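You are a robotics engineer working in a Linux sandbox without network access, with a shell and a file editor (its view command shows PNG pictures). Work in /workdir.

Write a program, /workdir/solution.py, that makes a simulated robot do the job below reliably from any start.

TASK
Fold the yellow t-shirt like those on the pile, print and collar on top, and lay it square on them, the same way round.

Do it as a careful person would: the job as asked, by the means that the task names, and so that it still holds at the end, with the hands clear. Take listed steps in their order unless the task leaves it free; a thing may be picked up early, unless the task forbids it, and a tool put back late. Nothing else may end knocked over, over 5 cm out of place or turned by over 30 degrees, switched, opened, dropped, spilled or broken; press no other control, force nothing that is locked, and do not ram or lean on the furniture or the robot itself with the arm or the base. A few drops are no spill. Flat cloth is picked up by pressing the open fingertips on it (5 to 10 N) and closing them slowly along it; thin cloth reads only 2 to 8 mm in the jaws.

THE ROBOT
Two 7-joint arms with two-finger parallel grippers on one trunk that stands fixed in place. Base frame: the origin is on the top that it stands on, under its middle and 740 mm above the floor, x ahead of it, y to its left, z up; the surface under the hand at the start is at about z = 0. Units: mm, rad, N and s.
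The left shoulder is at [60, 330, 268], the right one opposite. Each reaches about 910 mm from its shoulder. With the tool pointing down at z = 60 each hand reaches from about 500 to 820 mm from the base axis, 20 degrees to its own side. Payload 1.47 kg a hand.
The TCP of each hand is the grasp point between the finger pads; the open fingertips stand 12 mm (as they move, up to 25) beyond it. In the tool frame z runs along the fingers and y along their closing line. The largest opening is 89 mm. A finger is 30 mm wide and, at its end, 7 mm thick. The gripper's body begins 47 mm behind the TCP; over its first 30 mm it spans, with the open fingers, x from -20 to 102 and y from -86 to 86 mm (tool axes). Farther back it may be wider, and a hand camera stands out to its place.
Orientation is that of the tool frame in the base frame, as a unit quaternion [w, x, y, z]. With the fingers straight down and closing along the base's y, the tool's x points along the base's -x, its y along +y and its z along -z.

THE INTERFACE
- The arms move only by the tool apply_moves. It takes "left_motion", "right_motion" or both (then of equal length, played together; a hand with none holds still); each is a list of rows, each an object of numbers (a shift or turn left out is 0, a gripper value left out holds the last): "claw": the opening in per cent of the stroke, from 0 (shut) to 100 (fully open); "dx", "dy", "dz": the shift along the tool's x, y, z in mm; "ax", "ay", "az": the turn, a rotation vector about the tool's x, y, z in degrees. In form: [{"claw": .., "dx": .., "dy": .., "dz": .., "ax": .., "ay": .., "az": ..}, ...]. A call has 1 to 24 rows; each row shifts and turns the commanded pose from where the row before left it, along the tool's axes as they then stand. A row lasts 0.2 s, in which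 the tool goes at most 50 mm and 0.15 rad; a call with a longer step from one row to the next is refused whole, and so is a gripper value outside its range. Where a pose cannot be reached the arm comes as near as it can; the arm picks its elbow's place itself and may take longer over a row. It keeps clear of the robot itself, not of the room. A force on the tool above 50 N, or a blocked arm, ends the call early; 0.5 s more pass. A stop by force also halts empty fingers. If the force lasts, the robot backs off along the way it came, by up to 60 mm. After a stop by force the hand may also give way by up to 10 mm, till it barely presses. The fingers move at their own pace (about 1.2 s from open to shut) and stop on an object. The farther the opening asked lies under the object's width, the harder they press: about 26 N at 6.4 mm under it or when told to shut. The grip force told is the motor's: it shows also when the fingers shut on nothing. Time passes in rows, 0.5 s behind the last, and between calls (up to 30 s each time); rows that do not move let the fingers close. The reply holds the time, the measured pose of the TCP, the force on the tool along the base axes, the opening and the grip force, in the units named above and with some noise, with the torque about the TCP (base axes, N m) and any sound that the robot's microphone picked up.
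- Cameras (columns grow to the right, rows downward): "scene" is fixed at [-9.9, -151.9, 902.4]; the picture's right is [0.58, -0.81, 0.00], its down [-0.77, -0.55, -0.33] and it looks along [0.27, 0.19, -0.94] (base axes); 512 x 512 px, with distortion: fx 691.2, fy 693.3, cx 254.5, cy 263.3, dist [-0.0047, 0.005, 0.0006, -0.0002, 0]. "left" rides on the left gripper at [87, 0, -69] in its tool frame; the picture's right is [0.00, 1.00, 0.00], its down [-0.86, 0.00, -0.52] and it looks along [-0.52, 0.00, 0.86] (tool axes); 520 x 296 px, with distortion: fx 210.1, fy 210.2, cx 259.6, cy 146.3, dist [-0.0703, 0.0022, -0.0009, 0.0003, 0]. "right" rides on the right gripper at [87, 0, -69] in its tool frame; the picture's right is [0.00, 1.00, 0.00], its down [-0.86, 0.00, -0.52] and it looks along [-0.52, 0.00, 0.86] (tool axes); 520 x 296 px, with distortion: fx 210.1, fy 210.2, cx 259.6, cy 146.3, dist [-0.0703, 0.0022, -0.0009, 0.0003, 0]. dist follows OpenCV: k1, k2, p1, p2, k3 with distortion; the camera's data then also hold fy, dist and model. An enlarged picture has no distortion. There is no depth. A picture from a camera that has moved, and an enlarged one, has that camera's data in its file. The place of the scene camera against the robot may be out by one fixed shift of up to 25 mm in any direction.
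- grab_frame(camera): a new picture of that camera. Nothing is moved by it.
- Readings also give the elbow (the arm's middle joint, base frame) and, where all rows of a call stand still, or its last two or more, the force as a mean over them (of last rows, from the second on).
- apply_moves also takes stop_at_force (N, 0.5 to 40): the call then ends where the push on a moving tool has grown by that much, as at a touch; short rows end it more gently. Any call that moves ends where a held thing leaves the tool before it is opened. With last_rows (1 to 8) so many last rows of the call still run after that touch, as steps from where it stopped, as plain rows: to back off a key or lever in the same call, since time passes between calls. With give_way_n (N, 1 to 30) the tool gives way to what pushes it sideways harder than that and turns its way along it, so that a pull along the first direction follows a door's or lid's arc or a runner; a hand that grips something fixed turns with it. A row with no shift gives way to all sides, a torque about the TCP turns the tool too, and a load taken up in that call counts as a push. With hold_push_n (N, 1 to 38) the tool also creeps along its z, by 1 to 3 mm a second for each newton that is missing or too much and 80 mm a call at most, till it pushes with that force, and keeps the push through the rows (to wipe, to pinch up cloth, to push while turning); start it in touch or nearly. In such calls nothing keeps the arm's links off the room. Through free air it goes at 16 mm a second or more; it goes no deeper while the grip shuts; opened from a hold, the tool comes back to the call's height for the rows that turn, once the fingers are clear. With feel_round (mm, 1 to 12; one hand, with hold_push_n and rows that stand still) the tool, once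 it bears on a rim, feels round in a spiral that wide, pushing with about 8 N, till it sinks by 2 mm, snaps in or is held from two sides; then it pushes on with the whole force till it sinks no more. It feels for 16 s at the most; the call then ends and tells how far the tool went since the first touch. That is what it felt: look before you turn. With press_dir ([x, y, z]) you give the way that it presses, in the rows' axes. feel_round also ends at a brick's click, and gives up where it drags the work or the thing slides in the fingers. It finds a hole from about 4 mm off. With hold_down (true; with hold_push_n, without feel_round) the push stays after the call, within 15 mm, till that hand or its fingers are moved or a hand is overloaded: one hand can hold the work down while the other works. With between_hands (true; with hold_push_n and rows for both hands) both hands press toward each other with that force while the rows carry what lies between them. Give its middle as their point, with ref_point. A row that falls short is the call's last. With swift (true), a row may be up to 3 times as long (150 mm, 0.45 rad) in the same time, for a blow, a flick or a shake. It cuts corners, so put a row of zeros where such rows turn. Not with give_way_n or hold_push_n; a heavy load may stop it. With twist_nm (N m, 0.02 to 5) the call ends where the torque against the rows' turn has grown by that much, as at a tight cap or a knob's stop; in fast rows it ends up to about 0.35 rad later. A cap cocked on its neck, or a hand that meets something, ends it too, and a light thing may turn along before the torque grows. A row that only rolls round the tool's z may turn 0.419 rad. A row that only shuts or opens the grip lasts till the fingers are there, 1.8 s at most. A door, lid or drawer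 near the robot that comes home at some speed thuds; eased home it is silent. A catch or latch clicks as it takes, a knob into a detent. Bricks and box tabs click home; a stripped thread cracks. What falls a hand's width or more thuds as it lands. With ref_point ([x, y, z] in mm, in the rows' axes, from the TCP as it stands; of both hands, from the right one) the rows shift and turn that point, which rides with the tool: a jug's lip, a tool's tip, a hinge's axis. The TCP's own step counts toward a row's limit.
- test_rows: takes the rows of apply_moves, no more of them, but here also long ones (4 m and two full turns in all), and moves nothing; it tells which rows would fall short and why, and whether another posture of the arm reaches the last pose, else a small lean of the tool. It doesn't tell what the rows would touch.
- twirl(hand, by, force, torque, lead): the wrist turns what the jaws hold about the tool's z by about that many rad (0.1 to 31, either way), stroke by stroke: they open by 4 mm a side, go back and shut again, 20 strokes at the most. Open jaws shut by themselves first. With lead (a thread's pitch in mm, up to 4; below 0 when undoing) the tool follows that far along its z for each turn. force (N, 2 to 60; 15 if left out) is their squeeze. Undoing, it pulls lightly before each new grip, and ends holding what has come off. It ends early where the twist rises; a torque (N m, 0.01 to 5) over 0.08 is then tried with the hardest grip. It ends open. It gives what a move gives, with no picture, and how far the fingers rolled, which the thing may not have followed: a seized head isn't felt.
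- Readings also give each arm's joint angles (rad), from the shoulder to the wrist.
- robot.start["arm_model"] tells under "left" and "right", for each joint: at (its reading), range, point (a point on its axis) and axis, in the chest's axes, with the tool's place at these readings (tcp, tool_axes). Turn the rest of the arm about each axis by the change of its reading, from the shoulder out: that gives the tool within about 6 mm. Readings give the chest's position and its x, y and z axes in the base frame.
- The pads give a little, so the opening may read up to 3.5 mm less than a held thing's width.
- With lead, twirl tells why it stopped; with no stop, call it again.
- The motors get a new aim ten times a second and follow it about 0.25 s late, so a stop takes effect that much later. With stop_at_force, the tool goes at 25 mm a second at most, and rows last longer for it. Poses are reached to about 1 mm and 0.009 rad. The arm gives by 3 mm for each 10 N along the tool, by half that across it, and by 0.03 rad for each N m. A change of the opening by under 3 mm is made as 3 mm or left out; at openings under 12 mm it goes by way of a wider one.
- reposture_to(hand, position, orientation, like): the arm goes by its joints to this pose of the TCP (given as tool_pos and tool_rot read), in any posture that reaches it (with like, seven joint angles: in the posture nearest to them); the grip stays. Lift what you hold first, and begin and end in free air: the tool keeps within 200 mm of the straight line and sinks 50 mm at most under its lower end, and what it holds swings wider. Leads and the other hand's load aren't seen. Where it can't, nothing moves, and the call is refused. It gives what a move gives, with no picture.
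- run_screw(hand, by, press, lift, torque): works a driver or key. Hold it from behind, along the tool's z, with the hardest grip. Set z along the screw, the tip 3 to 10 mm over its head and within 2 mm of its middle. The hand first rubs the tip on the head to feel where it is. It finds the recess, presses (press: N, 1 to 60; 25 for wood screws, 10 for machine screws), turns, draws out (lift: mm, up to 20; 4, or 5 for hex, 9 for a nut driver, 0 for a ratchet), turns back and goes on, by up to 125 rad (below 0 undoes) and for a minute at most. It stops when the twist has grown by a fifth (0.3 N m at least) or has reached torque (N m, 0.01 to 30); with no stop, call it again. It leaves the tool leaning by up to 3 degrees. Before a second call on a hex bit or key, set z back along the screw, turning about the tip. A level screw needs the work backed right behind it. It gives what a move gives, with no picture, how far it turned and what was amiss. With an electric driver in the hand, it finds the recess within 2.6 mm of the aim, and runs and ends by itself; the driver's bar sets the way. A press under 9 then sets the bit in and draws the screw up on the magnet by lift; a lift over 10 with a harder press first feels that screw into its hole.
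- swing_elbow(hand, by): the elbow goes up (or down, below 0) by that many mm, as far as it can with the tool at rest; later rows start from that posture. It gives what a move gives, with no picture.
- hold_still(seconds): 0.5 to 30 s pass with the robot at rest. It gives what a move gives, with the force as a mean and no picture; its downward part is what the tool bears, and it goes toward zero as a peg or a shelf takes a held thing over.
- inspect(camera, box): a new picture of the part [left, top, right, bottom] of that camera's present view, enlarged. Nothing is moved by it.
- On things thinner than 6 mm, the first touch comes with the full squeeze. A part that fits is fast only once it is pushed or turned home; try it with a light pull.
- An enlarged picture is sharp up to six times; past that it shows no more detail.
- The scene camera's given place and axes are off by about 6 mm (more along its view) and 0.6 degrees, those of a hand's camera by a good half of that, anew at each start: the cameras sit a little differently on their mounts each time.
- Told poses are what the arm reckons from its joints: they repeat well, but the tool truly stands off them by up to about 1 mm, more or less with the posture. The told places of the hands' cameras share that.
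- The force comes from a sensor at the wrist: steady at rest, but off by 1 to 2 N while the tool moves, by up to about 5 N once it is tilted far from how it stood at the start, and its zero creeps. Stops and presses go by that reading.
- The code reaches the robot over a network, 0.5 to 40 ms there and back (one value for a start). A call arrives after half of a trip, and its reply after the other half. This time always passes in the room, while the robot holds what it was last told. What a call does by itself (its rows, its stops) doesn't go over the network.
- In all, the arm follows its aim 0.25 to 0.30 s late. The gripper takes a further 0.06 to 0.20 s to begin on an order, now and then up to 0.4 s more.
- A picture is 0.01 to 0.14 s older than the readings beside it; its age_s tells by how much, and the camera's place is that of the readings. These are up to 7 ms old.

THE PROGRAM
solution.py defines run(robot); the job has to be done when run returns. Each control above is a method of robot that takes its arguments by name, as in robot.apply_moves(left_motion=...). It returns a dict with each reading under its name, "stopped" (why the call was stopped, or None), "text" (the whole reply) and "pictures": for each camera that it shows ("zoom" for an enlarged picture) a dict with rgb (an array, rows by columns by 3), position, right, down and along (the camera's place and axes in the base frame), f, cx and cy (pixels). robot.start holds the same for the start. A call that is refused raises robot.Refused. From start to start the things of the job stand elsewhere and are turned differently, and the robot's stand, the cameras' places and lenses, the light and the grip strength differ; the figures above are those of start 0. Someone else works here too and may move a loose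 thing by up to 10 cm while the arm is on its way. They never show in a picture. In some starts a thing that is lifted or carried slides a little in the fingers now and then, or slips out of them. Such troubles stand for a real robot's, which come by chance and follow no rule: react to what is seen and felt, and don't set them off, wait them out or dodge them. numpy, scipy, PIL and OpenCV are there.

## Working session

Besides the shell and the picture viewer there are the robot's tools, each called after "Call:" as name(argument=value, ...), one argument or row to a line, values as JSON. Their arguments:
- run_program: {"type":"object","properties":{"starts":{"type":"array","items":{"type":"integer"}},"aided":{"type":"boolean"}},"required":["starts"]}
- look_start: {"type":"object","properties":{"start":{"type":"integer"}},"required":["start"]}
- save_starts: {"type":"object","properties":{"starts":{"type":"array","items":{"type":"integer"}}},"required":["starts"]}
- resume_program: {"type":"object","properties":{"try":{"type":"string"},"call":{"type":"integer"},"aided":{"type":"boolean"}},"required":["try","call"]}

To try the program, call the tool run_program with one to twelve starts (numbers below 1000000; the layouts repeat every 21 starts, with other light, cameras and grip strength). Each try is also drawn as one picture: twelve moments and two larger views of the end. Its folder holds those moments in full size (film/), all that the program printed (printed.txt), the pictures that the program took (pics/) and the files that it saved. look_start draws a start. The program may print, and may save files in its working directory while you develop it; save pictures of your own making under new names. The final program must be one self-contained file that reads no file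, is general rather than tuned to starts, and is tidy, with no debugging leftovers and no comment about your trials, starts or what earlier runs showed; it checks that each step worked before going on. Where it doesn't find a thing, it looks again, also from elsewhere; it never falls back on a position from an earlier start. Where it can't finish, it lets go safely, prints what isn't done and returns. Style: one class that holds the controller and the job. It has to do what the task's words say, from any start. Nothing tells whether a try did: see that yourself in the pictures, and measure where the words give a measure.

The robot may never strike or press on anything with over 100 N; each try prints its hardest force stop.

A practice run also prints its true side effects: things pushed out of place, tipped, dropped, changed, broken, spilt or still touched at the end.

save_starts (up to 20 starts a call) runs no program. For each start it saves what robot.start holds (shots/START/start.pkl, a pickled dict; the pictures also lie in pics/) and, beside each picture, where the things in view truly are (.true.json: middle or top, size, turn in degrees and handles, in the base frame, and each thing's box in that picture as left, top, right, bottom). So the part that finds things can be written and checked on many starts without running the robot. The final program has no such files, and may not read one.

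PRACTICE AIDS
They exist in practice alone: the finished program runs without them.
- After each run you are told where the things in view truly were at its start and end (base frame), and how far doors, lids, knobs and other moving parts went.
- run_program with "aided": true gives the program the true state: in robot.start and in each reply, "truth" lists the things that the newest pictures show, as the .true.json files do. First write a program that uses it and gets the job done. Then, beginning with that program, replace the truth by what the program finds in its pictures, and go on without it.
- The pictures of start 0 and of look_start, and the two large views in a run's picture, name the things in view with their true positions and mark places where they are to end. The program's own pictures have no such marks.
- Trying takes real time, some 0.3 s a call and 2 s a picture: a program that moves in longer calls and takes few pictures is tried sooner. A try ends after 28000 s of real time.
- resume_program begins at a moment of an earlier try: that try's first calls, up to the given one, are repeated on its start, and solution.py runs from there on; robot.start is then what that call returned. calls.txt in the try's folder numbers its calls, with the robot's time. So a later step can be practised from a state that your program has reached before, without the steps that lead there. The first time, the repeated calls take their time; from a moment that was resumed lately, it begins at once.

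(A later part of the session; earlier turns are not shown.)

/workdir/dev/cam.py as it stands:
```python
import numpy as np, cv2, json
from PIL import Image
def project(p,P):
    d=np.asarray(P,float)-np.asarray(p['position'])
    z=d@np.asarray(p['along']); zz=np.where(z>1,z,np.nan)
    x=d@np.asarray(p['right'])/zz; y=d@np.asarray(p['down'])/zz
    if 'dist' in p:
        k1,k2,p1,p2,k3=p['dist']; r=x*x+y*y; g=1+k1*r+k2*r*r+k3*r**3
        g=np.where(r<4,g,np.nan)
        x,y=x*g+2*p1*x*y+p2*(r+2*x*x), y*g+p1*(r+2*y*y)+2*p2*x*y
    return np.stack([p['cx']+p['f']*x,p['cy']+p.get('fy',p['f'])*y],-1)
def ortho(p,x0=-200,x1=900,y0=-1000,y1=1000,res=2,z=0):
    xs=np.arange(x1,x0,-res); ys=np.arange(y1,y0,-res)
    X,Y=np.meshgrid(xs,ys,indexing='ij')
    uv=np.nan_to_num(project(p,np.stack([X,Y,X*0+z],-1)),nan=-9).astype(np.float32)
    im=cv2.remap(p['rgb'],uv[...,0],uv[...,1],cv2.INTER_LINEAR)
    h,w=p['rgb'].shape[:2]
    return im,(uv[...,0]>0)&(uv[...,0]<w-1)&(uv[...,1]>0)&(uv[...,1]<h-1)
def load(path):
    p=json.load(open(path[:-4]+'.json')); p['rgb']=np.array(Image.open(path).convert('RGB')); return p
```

Call:
run_program(
  starts=[0,1,2,3,5,6,8,9,10,13,15,19],
  aided=true,
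)

```text
start 0: the program ran to its end; ended at 323 s after 165 calls; force stops 2, the hardest at 50 N; side effects: none; picture: runs/042_start0/film.png
truly, at the start (base frame, mm): yellow t-shirt middle [197.0, -81.0, 26.0], its own corners (two of the hem, then the upper outer ends) [[213.0, -91.0, 1.0], [191.0, -28.0, 1.0], [176.0, 11.0, 5.0], [248.0, -166.0, 1.0]], the middle of its top edge [218.0, 32.0, 1.0], 24% lying open; folded yellow t-shirt middle [265.0, -425.0, 52.0], turned -96.0 degrees; folded yellow t-shirt middle [270.0, -424.0, 31.0], turned -95.0 degrees; folded yellow t-shirt middle [264.0, -432.0, 10.0], turned -97.0 degrees
truly, at the end (base frame, mm): yellow t-shirt middle [357.0, 115.0, 17.0], its own corners (two of the hem, then the upper outer ends) [[292.0, 203.0, 3.0], [414.0, 201.0, 4.0], [444.0, 102.0, 17.0], [296.0, 67.0, 15.0]], the middle of its top edge [353.0, 242.0, 10.0], 28% lying open; folded yellow t-shirt middle [265.0, -425.0, 52.0], turned -96.0 degrees; folded yellow t-shirt middle [270.0, -424.0, 31.0], turned -95.0 degrees; folded yellow t-shirt middle [264.0, -432.0, 10.0], turned -97.0 degrees
Not done: stopped (right hand): the force on the tool passed its limit at 50 N (the readings are from after the stop); the commanded pose is now the measured one

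start 1: the program ran to its end; ended at 93 s after 59 calls; force stops 0; side effects: none; picture: runs/042_start1/film.png
truly, at the start (base frame, mm): yellow t-shirt middle [215.0, 195.0, 26.0], its own corners (two of the hem, then the upper outer ends) [[233.0, 189.0, 1.0], [197.0, 245.0, 1.0], [174.0, 281.0, 5.0], [284.0, 124.0, 1.0]], the middle of its top edge [210.0, 310.0, 1.0], 24% lying open; folded yellow t-shirt middle [204.0, -80.0, 52.0], turned -104.0 degrees; folded yellow t-shirt middle [210.0, -82.0, 31.0], turned -103.0 degrees; folded yellow t-shirt middle [203.0, -85.0, 10.0], turned -105.0 degrees
truly, at the end (base frame, mm): yellow t-shirt middle [374.0, -416.0, 32.0], its own corners (two of the hem, then the upper outer ends) [[337.0, -443.0, 1.0], [347.0, -400.0, 1.0], [333.0, -371.0, 19.0], [436.0, -446.0, 4.0]], the middle of its top edge [337.0, -342.0, 3.0], 19% lying open
Not done: a hand fell short

start 2: the program ran to its end; ended at 380 s after 203 calls; force stops 0; side effects: none; picture: runs/042_start2/film.png
truly, at the start (base frame, mm): yellow t-shirt middle [349.0, 244.0, 26.0], its own corners (two of the hem, then the upper outer ends) [[335.0, 256.0, 1.0], [348.0, 190.0, 1.0], [356.0, 149.0, 5.0], [312.0, 335.0, 1.0]], the middle of its top edge [311.0, 135.0, 1.0], 24% lying open; folded yellow t-shirt middle [221.0, 534.0, 52.0], turned 91.0 degrees; folded yellow t-shirt middle [213.0, 528.0, 31.0], turned 92.0 degrees; folded yellow t-shirt middle [221.0, 536.0, 10.0], turned 89.0 degrees
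truly, at the end (base frame, mm): yellow t-shirt middle [225.0, 543.0, 83.0], its own corners (two of the hem, then the upper outer ends) [[182.0, 507.0, 64.0], [129.0, 565.0, 64.0], [281.0, 623.0, 85.0], [262.0, 457.0, 63.0]], the middle of its top edge [110.0, 526.0, 64.0], 25% lying open; folded yellow t-shirt middle [218.0, 531.0, 52.0], turned 90.0 degrees; folded yellow t-shirt middle [210.0, 526.0, 31.0], turned 91.0 degrees
Not done: the shirt does not lie square on the pile

start 3: the program ran to its end; ended at 387 s after 196 calls; force stops 0; side effects: none; picture: runs/042_start3/film.png
truly, at the start (base frame, mm): yellow t-shirt middle [253.0, 15.0, 26.0], its own corners (two of the hem, then the upper outer ends) [[235.0, 18.0, 1.0], [281.0, -31.0, 1.0], [310.0, -61.0, 5.0], [172.0, 72.0, 1.0]], the middle of its top edge [280.0, -97.0, 1.0], 24% lying open; folded yellow t-shirt middle [318.0, 348.0, 52.0], turned 111.0 degrees; folded yellow t-shirt middle [315.0, 344.0, 31.0], turned 112.0 degrees; folded yellow t-shirt middle [318.0, 349.0, 10.0], turned 109.0 degrees
truly, at the end (base frame, mm): yellow t-shirt middle [358.0, -138.0, 14.0], its own corners (two of the hem, then the upper outer ends) [[397.0, -237.0, 9.0], [304.0, -249.0, 10.0], [286.0, -84.0, 18.0], [458.0, -137.0, 6.0]], the middle of its top edge [340.0, -239.0, 10.0], 29% lying open; folded yellow t-shirt middle [318.0, 348.0, 52.0], turned 111.0 degrees; folded yellow t-shirt middle [315.0, 344.0, 31.0], turned 112.0 degrees; folded yellow t-shirt middle [318.0, 349.0, 10.0], turned 109.0 degrees
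Not done: the halved shirt is not neat

start 5: the program ran to its end; ended at 464 s after 230 calls; force stops 0; side effects: none; picture: runs/042_start5/film.png
truly, at the start (base frame, mm): yellow t-shirt middle [321.0, -74.0, 26.0], its own corners (two of the hem, then the upper outer ends) [[305.0, -64.0, 1.0], [327.0, -127.0, 1.0], [342.0, -166.0, 5.0], [270.0, 11.0, 1.0]], the middle of its top edge [300.0, -187.0, 1.0], 24% lying open; folded yellow t-shirt middle [326.0, 253.0, 52.0], turned 120.0 degrees; folded yellow t-shirt middle [324.0, 251.0, 31.0], turned 121.0 degrees; folded yellow t-shirt middle [326.0, 259.0, 10.0], turned 119.0 degrees
truly, at the end (base frame, mm): yellow t-shirt middle [358.0, -163.0, 14.0], its own corners (two of the hem, then the upper outer ends) [[391.0, -256.0, 15.0], [342.0, -262.0, 10.0], [286.0, -136.0, 14.0], [398.0, -183.0, 25.0]], the middle of its top edge [354.0, -270.0, 6.0], 28% lying open; folded yellow t-shirt middle [325.0, 281.0, 52.0], turned 125.0 degrees; folded yellow t-shirt middle [324.0, 278.0, 31.0], turned 126.0 degrees; folded yellow t-shirt middle [321.0, 286.0, 10.0], turned 127.0 degrees
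Not done: the cloth slipped out

start 6: the program ran to its end; ended at 416 s after 206 calls; force stops 0; side effects: none; picture: runs/042_start6/film.png
truly, at the start (base frame, mm): yellow t-shirt middle [358.0, 182.0, 26.0], its own corners (two of the hem, then the upper outer ends) [[341.0, 190.0, 1.0], [370.0, 130.0, 1.0], [388.0, 92.0, 5.0], [299.0, 261.0, 1.0]], the middle of its top edge [348.0, 67.0, 1.0], 24% lying open; folded yellow t-shirt middle [218.0, 549.0, 52.0], turned 61.0 degrees; folded yellow t-shirt middle [213.0, 543.0, 31.0], turned 62.0 degrees; folded yellow t-shirt middle [221.0, 546.0, 10.0], turned 59.0 degrees
truly, at the end (base frame, mm): yellow t-shirt middle [254.0, 544.0, 80.0], its own corners (two of the hem, then the upper outer ends) [[311.0, 603.0, 54.0], [155.0, 599.0, 73.0], [247.0, 575.0, 85.0], [252.0, 424.0, 54.0]], the middle of its top edge [135.0, 561.0, 64.0], 27% lying open; folded yellow t-shirt middle [227.0, 530.0, 52.0], turned 70.0 degrees; folded yellow t-shirt middle [222.0, 528.0, 31.0], turned 71.0 degrees; folded yellow t-shirt middle [249.0, 531.0, 10.0], turned 73.0 degrees
Not done: the shirt does not lie square on the pile

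start 8: the program ran to its end; ended at 408 s after 212 calls; force stops 2, the hardest at 122 N; side effects: none; picture: runs/042_start8/film.png
truly, at the start (base frame, mm): yellow t-shirt middle [249.0, 135.0, 26.0], its own corners (two of the hem, then the upper outer ends) [[266.0, 128.0, 1.0], [234.0, 186.0, 1.0], [213.0, 223.0, 5.0], [313.0, 59.0, 1.0]], the middle of its top edge [252.0, 250.0, 1.0], 24% lying open; folded yellow t-shirt middle [259.0, -148.0, 52.0], turned -62.0 degrees; folded yellow t-shirt middle [261.0, -146.0, 31.0], turned -61.0 degrees; folded yellow t-shirt middle [259.0, -154.0, 10.0], turned -64.0 degrees
truly, at the end (base frame, mm): yellow t-shirt middle [367.0, 159.0, 14.0], its own corners (two of the hem, then the upper outer ends) [[329.0, 258.0, 11.0], [410.0, 249.0, 9.0], [377.0, 185.0, 5.0], [296.0, 111.0, 10.0]], the middle of its top edge [354.0, 267.0, 6.0], 27% lying open; folded yellow t-shirt middle [265.0, -150.0, 52.0], turned -60.0 degrees; folded yellow t-shirt middle [266.0, -146.0, 31.0], turned -59.0 degrees; folded yellow t-shirt middle [266.0, -146.0, 10.0], turned -59.0 degrees
Not done: stopped (right hand): the force on the tool passed its limit at 61 N (the readings are from after the stop); the commanded pose is now the measured one

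start 9: the program ran to its end; ended at 489 s after 247 calls; force stops 0; side effects: kid pile was pushed out of place; picture: runs/042_start9/film.png
truly, at the start (base frame, mm): yellow t-shirt middle [291.0, 351.0, 26.0], its own corners (two of the hem, then the upper outer ends) [[277.0, 363.0, 1.0], [288.0, 297.0, 1.0], [295.0, 256.0, 5.0], [256.0, 443.0, 1.0]], the middle of its top edge [249.0, 243.0, 1.0], 24% lying open; folded yellow t-shirt middle [290.0, 692.0, 52.0], turned 75.0 degrees; folded yellow t-shirt middle [285.0, 693.0, 31.0], turned 76.0 degrees; folded yellow t-shirt middle [292.0, 696.0, 10.0], turned 73.0 degrees
truly, at the end (base frame, mm): yellow t-shirt middle [331.0, 633.0, 84.0], its own corners (two of the hem, then the upper outer ends) [[325.0, 698.0, 64.0], [248.0, 686.0, 64.0], [364.0, 686.0, 87.0], [334.0, 537.0, 29.0]], the middle of its top edge [202.0, 649.0, 64.0], 28% lying open; folded yellow t-shirt middle [297.0, 640.0, 52.0], turned 82.0 degrees; folded yellow t-shirt middle [291.0, 640.0, 31.0], turned 83.0 degrees; folded yellow t-shirt middle [297.0, 620.0, 10.0], turned 87.0 degrees
Not done: the shirt does not lie square on the pile; the pile is not back in its place

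start 10: the program ran to its end; ended at 446 s after 237 calls; force stops 0; side effects: none; picture: runs/042_start10/film.png
truly, at the start (base frame, mm): yellow t-shirt middle [308.0, -216.0, 26.0], its own corners (two of the hem, then the upper outer ends) [[294.0, -203.0, 1.0], [303.0, -269.0, 1.0], [309.0, -311.0, 5.0], [276.0, -123.0, 1.0]], the middle of its top edge [263.0, -322.0, 1.0], 24% lying open; folded yellow t-shirt middle [277.0, 111.0, 52.0], turned 79.0 degrees; folded yellow t-shirt middle [272.0, 115.0, 31.0], turned 80.0 degrees; folded yellow t-shirt middle [278.0, 118.0, 10.0], turned 78.0 degrees
truly, at the end (base frame, mm): yellow t-shirt middle [326.0, 118.0, 74.0], its own corners (two of the hem, then the upper outer ends) [[319.0, 127.0, 64.0], [239.0, 172.0, 68.0], [279.0, 124.0, 67.0], [334.0, 28.0, 43.0]], the middle of its top edge [200.0, 137.0, 64.0], 33% lying open; folded yellow t-shirt middle [297.0, 121.0, 52.0], turned 82.0 degrees; folded yellow t-shirt middle [291.0, 122.0, 31.0], turned 83.0 degrees; folded yellow t-shirt middle [292.0, 123.0, 10.0], turned 83.0 degrees
Not done: the shirt does not lie square on the pile

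start 13: the program ran to its end; ended at 436 s after 213 calls; force stops 0; side effects: kid pile was pushed out of place; picture: runs/042_start13/film.png
truly, at the start (base frame, mm): yellow t-shirt middle [267.0, 328.0, 26.0], its own corners (two of the hem, then the upper outer ends) [[250.0, 338.0, 1.0], [273.0, 275.0, 1.0], [289.0, 236.0, 5.0], [215.0, 412.0, 1.0]], the middle of its top edge [246.0, 215.0, 1.0], 23% lying open; folded yellow t-shirt middle [213.0, 640.0, 52.0], turned 83.0 degrees; folded yellow t-shirt middle [208.0, 640.0, 31.0], turned 84.0 degrees; folded yellow t-shirt middle [214.0, 648.0, 10.0], turned 81.0 degrees
truly, at the end (base frame, mm): yellow t-shirt middle [263.0, 647.0, 86.0], its own corners (two of the hem, then the upper outer ends) [[278.0, 572.0, 69.0], [152.0, 625.0, 71.0], [231.0, 703.0, 84.0], [302.0, 577.0, 64.0]], the middle of its top edge [158.0, 582.0, 64.0], 25% lying open; folded yellow t-shirt middle [238.0, 613.0, 52.0], turned 110.0 degrees; folded yellow t-shirt middle [235.0, 608.0, 31.0], turned 111.0 degrees; folded yellow t-shirt middle [263.0, 601.0, 10.0], turned 113.0 degrees
Not done: the shirt does not lie square on the pile

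start 15: the program ran to its end; ended at 360 s after 179 calls; force stops 0; side effects: none; picture: runs/042_start15/film.png
truly, at the start (base frame, mm): yellow t-shirt middle [233.0, 148.0, 26.0], its own corners (two of the hem, then the upper outer ends) [[214.0, 147.0, 1.0], [268.0, 108.0, 1.0], [303.0, 84.0, 5.0], [143.0, 188.0, 1.0]], the middle of its top edge [280.0, 43.0, 1.0], 24% lying open; folded yellow t-shirt middle [290.0, 512.0, 52.0], turned 81.0 degrees; folded yellow t-shirt middle [285.0, 514.0, 31.0], turned 82.0 degrees; folded yellow t-shirt middle [292.0, 520.0, 10.0], turned 79.0 degrees
truly, at the end (base frame, mm): yellow t-shirt middle [295.0, 11.0, 6.0], its own corners (two of the hem, then the upper outer ends) [[422.0, -214.0, 11.0], [162.0, -202.0, 13.0], [124.0, 97.0, 1.0], [433.0, 116.0, 25.0]], the middle of its top edge [282.0, 208.0, 5.0], 79% lying open
Not done: the shirt would not lie flat; reposture_to was refused: it found no way there; nothing moved

start 19: the program ran to its end; ended at 398 s after 199 calls; force stops 0; side effects: none; picture: runs/042_start19/film.png
truly, at the start (base frame, mm): yellow t-shirt middle [216.0, -133.0, 26.0], its own corners (two of the hem, then the upper outer ends) [[197.0, -129.0, 1.0], [239.0, -181.0, 1.0], [265.0, -214.0, 5.0], [140.0, -69.0, 1.0]], the middle of its top edge [232.0, -247.0, 1.0], 24% lying open; folded yellow t-shirt middle [274.0, 281.0, 52.0], turned 82.0 degrees; folded yellow t-shirt middle [268.0, 283.0, 31.0], turned 83.0 degrees; folded yellow t-shirt middle [275.0, 290.0, 10.0], turned 81.0 degrees
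truly, at the end (base frame, mm): yellow t-shirt middle [346.0, 31.0, 18.0], its own corners (two of the hem, then the upper outer ends) [[324.0, -64.0, 2.0], [360.0, -43.0, 2.0], [349.0, 141.0, 45.0], [412.0, -68.0, 11.0]], the middle of its top edge [352.0, 139.0, 23.0], 29% lying open; folded yellow t-shirt middle [277.0, 284.0, 52.0], turned 79.0 degrees; folded yellow t-shirt middle [271.0, 288.0, 31.0], turned 80.0 degrees; folded yellow t-shirt middle [273.0, 286.0, 10.0], turned 80.0 degrees
Not done: the shirt would not lie flat
```

```bash
cd /workdir; for s in 0 1 8; do echo "=== $s"; grep -v "true \|area\|> see_shirt\|> pinch" runs/042_start$s/log.txt | cut -c1-200; done; grep -h "limit" runs/042_start{0,8}/moves.txt | cut -c1-420
```

```text
=== 0
[1s t=1 c1] > find_pile
[62s t=40 c27] calibrated right 5 [ 222.6 -418.5   59.4   -1.4    1.4   -1.7] [-1.3 -2.  -1.2] [4.]
[72s t=46 c31]   pile Pile(centre=array([ 259.8, -423.7]), collar=np.float64(-3.8140792846679688), length=np.float64(213.92956449762033), width=np.float64(180.4039826993221), top=np.float64(59.3680926
[80s t=50 c34] > trail [ 270. -192.]
[140s t=60 c38]   grip [7.0]
[397s t=78 c46] > trail [300.  28.]
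[504s t=93 c51]   grip [2.7]
[682s t=112 c59] > spread [array([404., 172.]), array([ 370., -282.])] 1 False
[739s t=125 c64]   grip [3.9, 2.3]
[776s t=128 c65] > stretch 35.5339169930505
[800s t=130 c66]   span 464.0 stopped in row 4 (right hand): the force on the tool changed by as much as was asked; the commanded pose now lies on the row's line, as far along as the tool got
[891s t=145 c74] > spread [array([ 306., -124.]), array([528., 248.])] -1 False
[942s t=156 c79]   grip [4.3, 3.9]
[991s t=159 c80] > stretch 47.16854789802497
[1017s t=162 c81]   span 440.0 stopped in row 4 (right hand): the force on the tool changed by as much as was asked; the commanded pose now lies on the row's line, as far along as the tool got
[1126s t=176 c89] > lay_out [array([ 472.2, -147.9]), array([ 205.2, -228.4])] True
[1184s t=190 c94]   grip [2.7, 3.5]
[1378s t=213 c105] > fold_side Lie(origin=array([352.9, 220.9]), axis=array([ 0., -1.])) 1
[1417s t=225 c110]   grip [3.5, 3.9]
[1460s t=228 c112] crease left [ 16.7 115.4] 90.12004851948106 89.20199134966106
[1463s t=228 c113] crease right [327. 209.] 115.48316792661831 94.20199134966106
[1529s t=241 c121] > fold_side Lie(origin=array([352.9, 220.9]), axis=array([ 0., -1.])) -1
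[1561s t=251 c126]   grip [3.1, 3.1]
[1601s t=254 c128] crease left [ 17.2 111.1] 97.0105555563635 89.20199134966106
[1604s t=254 c129] crease right [325.2 199.2] 128.88310179221497 94.20199134966106
[1668s t=265 c137] strip [94. 96. 95. 93. 92. 90. 90. 89. 89. 90. 92. 92.] [92. 93. 93. 94. 92. 93. 91. 91. 90. 90. 89. 89.]
[1668s t=265 c137] strip widths [0.3 8.2] length 443.23324348184804 neck 3.072508644091961
[1674s t=268 c140] > halve Lie(origin=array([350.3, 224.5]), axis=array([ 0.1, -1. ]))
[1674s t=268 c140] halve [416.7 413.9] [-65.9  74.1]
[1805s t=287 c146]   grip [2.7, 4.3]
[2016s t=304 c154] packet [ 8.2 14.1] crooked 0.5755967603973089 print [65.2 -7.2] neck -10.164926701584156
[2016s t=304 c154] picks 186.67188350974124 [-80.8  79.6] 227.38500743210972
[2016s t=304 c154] > bring_pile
[2016s t=304 c154] > check_pile
[2023s t=308 c157]   pile Pile(centre=array([ 261.8, -424. ]), collar=np.float64(-3.366455078125), length=np.float64(216.91344557595932), width=np.float64(181.567364042482), top=np.float64(59.36809262
[2023s t=308 c157] > stack plans 10/0.04
[2033s t=315 c160] MISHAP stopped (right hand): the force on the tool passed its limit at 50 N (the readings are from after the stop); the commanded pose is now the measured one
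[2033s t=315 c160] > return_pile
[2035s t=318 c161] END
=== 1
[1s t=1 c1] > find_pile
[50s t=32 c23] calibrated right 4 [164.2 -68.5  36.4   1.9   0.9   0.5] [-0.9  2.3  1.5] [2.]
[54s t=33 c26]   pile Pile(centre=array([199.9, -80.8]), collar=np.float64(-11.309928894042969), length=np.float64(222.58711224018026), width=np.float64(189.48702637405657), top=np.float64(36.37017516
[62s t=36 c29] > take_away [array([210., 206.])] 0.0 [[(array([ 360. , -410.8]), 520), (array([ 360. , -410.8]), 70)]]
[186s t=46 c33]   grip [6.7]
[186s t=46 c33] > set_down [[(array([ 360. , -410.8]), 520), (array([ 360. , -410.8]), 70)]]
[706s t=68 c46] > shove 20 ('left', array([ 179.6, -182.5,   -5.2,  258.7,    7. ,    0. ]), array([0, 1])) plans 7/0.10
[724s t=84 c54] MISHAP a hand fell short
[724s t=84 c54] > return_pile
[727s t=86 c55] END
=== 8
[1s t=1 c1] > find_pile
[63s t=41 c26] calibrated right 5 [ 219.4 -166.5   55.5   -2.3    0.8   -1.9] [-0.1 -1.  -1.3] [2.3]
[68s t=42 c29]   pile Pile(centre=array([ 254.9, -149.9]), collar=np.float64(29.744882583618164), length=np.float64(215.69597330775088), width=np.float64(180.361947811947), top=np.float64(55.455721129
[78s t=45 c32] > shove 11 ('right', array([205.7, -63.8,  -0.9, 479.7,  24. ,   0. ]), array([ 0, -1])) plans 4/0.01
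[117s t=64 c36] > check_pile
[124s t=67 c39]   pile Pile(centre=array([ 355.1, -308.9]), collar=np.float64(32.96940612792969), length=np.float64(216.4501168146844), width=np.float64(190.34191156474583), top=np.float64(55.45572112
[133s t=71 c42] > shove 2 ('right', array([ 298.4, -221.5,   -0.9,  483. ,   24. ,    0. ]), array([ 0, -1])) plans 5/0.02
[152s t=84 c46] > check_pile
[158s t=86 c49]   pile Pile(centre=array([ 374.7, -348.6]), collar=np.float64(30.068584442138672), length=np.float64(216.61770430730888), width=np.float64(189.9756906842689), top=np.float64(55.4557211
[166s t=90 c52] > trail [336.  34.]
[230s t=101 c57]   grip [7.0]
[424s t=117 c65] > spread [array([280., 280.]), array([ 390., -170.])] 1 False
[492s t=129 c70]   grip [4.4, 6.3]
[543s t=131 c71] > stretch 32.63469860907196
[578s t=133 c72]   span 467.0 stopped in row 4 (left hand): the force on the tool changed by as much as was asked; the commanded pose now lies on the row's line, as far along as the tool got
[712s t=147 c80] > lay_out [array([ 261.6, -113.9]), array([230.7, 192.6])] True
[752s t=159 c85]   grip [3.3, 2.2]
[998s t=186 c97] > lay_out [array([204.7, 257.8]), array([505. , 267.4])] True
[998s t=186 c97] > spread [array([170., -76.]), array([590., -68.])] -1 True
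[1046s t=199 c102]   grip [4.1, 4.1]
[1113s t=203 c103] > stretch 53.8258836228199
[1147s t=205 c104]   span 438.0 stopped in row 5 (right hand): the force on the tool changed by as much as was asked; the commanded pose now lies on the row's line, as far along as the tool got
[1279s t=220 c112] > lay_out [array([514., 236.]), array([514., -76.])] False
[1318s t=230 c117]   grip [3.7, 3.3]
[1605s t=262 c133] > fold_side Lie(origin=array([361.1, 263. ]), axis=array([ 0., -1.])) 1
[1654s t=273 c138]   grip [3.7, 4.1]
[1709s t=276 c140] crease left [ 21.2 124.6] 100.67302272223716 93.98784534213445
[1714s t=276 c141] crease right [346.3 165.6] 113.01228891462623 98.98784534213445
[1801s t=289 c149] > fold_side Lie(origin=array([361.1, 263. ]), axis=array([ 0., -1.])) -1
[1845s t=300 c154]   grip [3.7, 4.8]
[1889s t=303 c156] crease left [ 12.6 129.8] 123.7574161781743 93.98784534213445
[1892s t=303 c157] crease right [314.1 170.4] 110.30784680523709 98.98784534213445
[1956s t=315 c165] strip [95. 97. 96. 95. 94. 91. 90. 90. 89. 88. 89. 89.] [89. 92. 95. 95. 96. 97. 96. 93. 90. 88. 87. 84.]
[1956s t=315 c165] strip widths [-13.5   0.5] length 433.26348685902315 neck -13.457283373612203
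[1962s t=317 c168] > halve Lie(origin=array([364. , 265.4]), axis=array([ 0., -1.]))
[1962s t=317 c168] halve [409.7 416.7] [-78.2  50.1]
[2070s t=339 c180] > halve Lie(origin=array([364. , 265.4]), axis=array([ 0., -1.]))
[2070s t=339 c180] halve [405.6 406.9] [-80.3  58. ]
[2137s t=355 c186]   grip [4.8, 3.3]
[2332s t=370 c194] packet [-3.2  2.7] crooked -0.8054991222666588 print [71.9 11.2] neck 7.8793944805087754
[2332s t=370 c194] picks 187.94295556764183 [-77.4  77. ] 218.09705014908695
[2332s t=370 c194] > bring_pile
[2332s t=370 c194] > check_pile
[2339s t=375 c197]   pile Pile(centre=array([ 374.6, -348.6]), collar=np.float64(29.42745590209961), length=np.float64(215.79814582908796), width=np.float64(189.3316568597529), top=np.float64(55.45572
[2339s t=375 c197] > stack plans 5/0.02
[2346s t=381 c200] MISHAP stopped (right hand): the force on the tool passed its limit at 61 N (the readings are from after the stop); the commanded pose is now the measured one
[2346s t=381 c200] > return_pile
[2348s t=381 c200] > shove 12 ('right', array([ 425.5, -438.9,   -0.9,  299.4,   24. ,    0. ]), array([0, 1]))
[2388s t=398 c204] > check_pile
[2393s t=401 c207]   pile Pile(centre=array([ 261.6, -150.8]), collar=np.float64(32.2756462097168), length=np.float64(216.46689572875624), width=np.float64(182.5735581089438), top=np.float64(55.455721
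[2396s t=403 c208] END
[2031s t=314 c159] reposture_to {'hand': 'right'} l:[400, 439, 259, 0, 0, 0] F[0.1, 0.2, 0.0] T[-0.04, 0.03, 0.02] o30.4 q3=-0.0 e[-6, 310, 558] r:[590, -114, 229, 1, 1, 0] F[-3.0, -1.8, 0.6] T[0.14, -0.19, -0.26] o88.9 q3=-0.0 e[198, -273, 525] stopped (right hand): the force on the tool passed its limit at 50 N (the readings are from after the stop); the commanded pose is now the measured one ['stops so far: 1, the
[2033s t=315 c160] reposture_to {'hand': 'right'} l:[400, 441, 259, 0, 0, 0] F[0.5, 0.4, 0.6] T[-0.05, 0.07, 0.0] o30.4 q3=-0.0 e[-6, 310, 558] r:[593, -81, 232, 0, -1, 1] F[0.1, -0.5, 0.2] T[0.07, 0.03, -0.01] o88.9 q3=0.0 e[202, -265, 521] stopped (right hand): the force on the tool passed its limit at 50 N (the readings are from after the stop); the commanded pose is now the measured one ['stops so far: 2, the har
[2345s t=380 c199] reposture_to {'hand': 'right'} l:[400, 439, 260, 0, 0, 0] F[-0.1, -0.3, 0.5] T[0.03, -0.01, -0.01] o31.4 q3=-0.0 e[-5, 310, 558] r:[591, -140, 236, 0, 1, 13] F[-6.7, -3.3, 0.5] T[0.28, -0.65, -0.47] o88.4 q3=0.0 e[180, -300, 539] stopped (right hand): the force on the tool passed its limit at 122 N (the readings are from after the stop); the commanded pose is now the measured one ['stops so far: 1,
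[2346s t=381 c200] reposture_to {'hand': 'right'} l:[401, 439, 260, 0, 0, 0] F[-0.8, -0.4, 0.2] T[0.04, -0.06, -0.02] o31.4 q3=-0.0 e[-5, 310, 558] r:[595, -116, 237, -4, -2, 16] F[-1.8, -3.7, -0.6] T[0.45, -0.07, -0.01] o88.4 q3=0.0 e[174, -299, 541] stopped (right hand): the force on the tool passed its limit at 61 N (the readings are from after the stop); the commanded pose is now the measured one ['stops so far: 
```

```bash
cd /workdir; cat dev/steps.py dev/result.py dev/snaps.py
```

```text
"steps.py RUN... : the last look before each action"
import sys,glob,re,subprocess
args=[]
for r in sys.argv[1:]:
    if '=' in r: args.append(r); continue
    for d in sorted(glob.glob('/workdir/runs/%s'%r)):
        ns=[m for m in re.findall(r'c(\d+)\]   area',open(d+'/log.txt').read())]
        args.append(d.split('/')[-1]+':'+','.join(ns))
subprocess.run(['python3','/workdir/dev/snaps.py',*args])
"result.py RUN... : the last top view of the pile, rectified, beside the last zoom picture"
import sys,glob,pickle; sys.path.insert(0,'/workdir/dev')
from cam import *
rows=[]
for r in sys.argv[1:]:
  for d in sorted(glob.glob('/workdir/runs/%s*'%r)):
    fs=sorted(glob.glob(d+'/snap_*.pkl')); S=[pickle.load(open(f,'rb')) for f in fs[-2:]]
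    top=S[0] if S[1]['picture']['position'][2]<300 else S[1]
    p=top['pile']; x,y=p.centre; res=.7; box=[int(v) for v in (x-160,x+160,y-160,y+160)]
    im=ortho(top['picture'],*box,res,p.top+22)[0].copy()
    px=lambda q:(int((box[3]-q[1])/res),int((box[1]-q[0])/res))
    a=np.radians(p.collar); u=np.array([np.cos(a),np.sin(a)]); v=np.array([-u[1],u[0]])
    cv2.polylines(im,[np.array([px(p.centre+i*u*p.length/2+k*v*p.width/2) for i,k in((1,1),(1,-1),(-1,-1),(-1,1))])],True,(255,255,255),1)
    for t in top['truth'] or []:
        if 'own_corners' in t:
            for n,q in zip('HHSSN',t['own_corners']+[t['neck']]): cv2.putText(im,n,(px(q)[0]-4,px(q)[1]+4),0,.4,(255,0,0),1)
    z=S[1]['picture']['rgb']; z=cv2.resize(z,(z.shape[1]*im.shape[0]//z.shape[0],im.shape[0]))
    rows.append(np.hstack([im,z]))
Image.fromarray(np.vstack(rows)).save('/workdir/tmp/a.png')
"snaps.py 'RUNGLOB:n1,n2|all' ... [box=x0,x1,y0,y1] [res=2] : top views of the program's looks"
import sys,glob,pickle; sys.path.insert(0,'/workdir/dev')
from cam import *
box=(60,640,-420,380); res=2; z=3; files=[]
for a in sys.argv[1:]:
    if a.startswith('box='): box=[int(v) for v in a[4:].split(',')]
    elif a.startswith('res='): res=float(a[4:])
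    elif a.startswith('z='): z=float(a[2:])
    else:
        r,_,ns=a.partition(':')
        for d in sorted(glob.glob('/workdir/runs/%s'%(r if 'start' in r else r+'*'))):
            fs=sorted(glob.glob(d+'/snap_*.pkl'))
            if ns.startswith('s'): fs=eval('fs[%s]'%ns[1:].replace('..',':'))
            elif ns: fs=[f for f in fs if str(int(f[-7:-4])) in ns.split(',')]
            files+=fs
ims=[]; x0,x1,y0,y1=box
px=lambda p:(int((y1-p[1])/res),int((x1-p[0])/res))
for f in files:
    d=pickle.load(open(f,'rb')); im=ortho(d['picture'],*box,res,z)[0].copy()
    for x in range(-(-x0//100)*100,x1,100): im[px((x,0))[1]-1,::5]=255
    for y in range(-(-y0//100)*100,y1,100): im[::5,px((0,y))[0]-1]=255 if y else (255,0,0)
    for t in d['truth'] or []:
        if 'own_corners' in t:
            for n,p in zip('HHSSN',t['own_corners']+[t['neck']]): cv2.putText(im,n,(px(p)[0]-4,px(p)[1]+4),0,.4,(255,0,0),1)
    cv2.putText(im,f.split('/')[-2].replace('_start','s')+' c'+f[-7:-4],(4,14),0,.45,(255,255,255),1); ims.append(im)
cols=max(1,1650//ims[0].shape[1])
while len(ims)>cols and len(ims)%cols: ims.append(ims[0]*0)
Image.fromarray(np.vstack([np.hstack(ims[i:i+cols]) for i in range(0,len(ims),cols)])).save('/workdir/tmp/a.png')
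```

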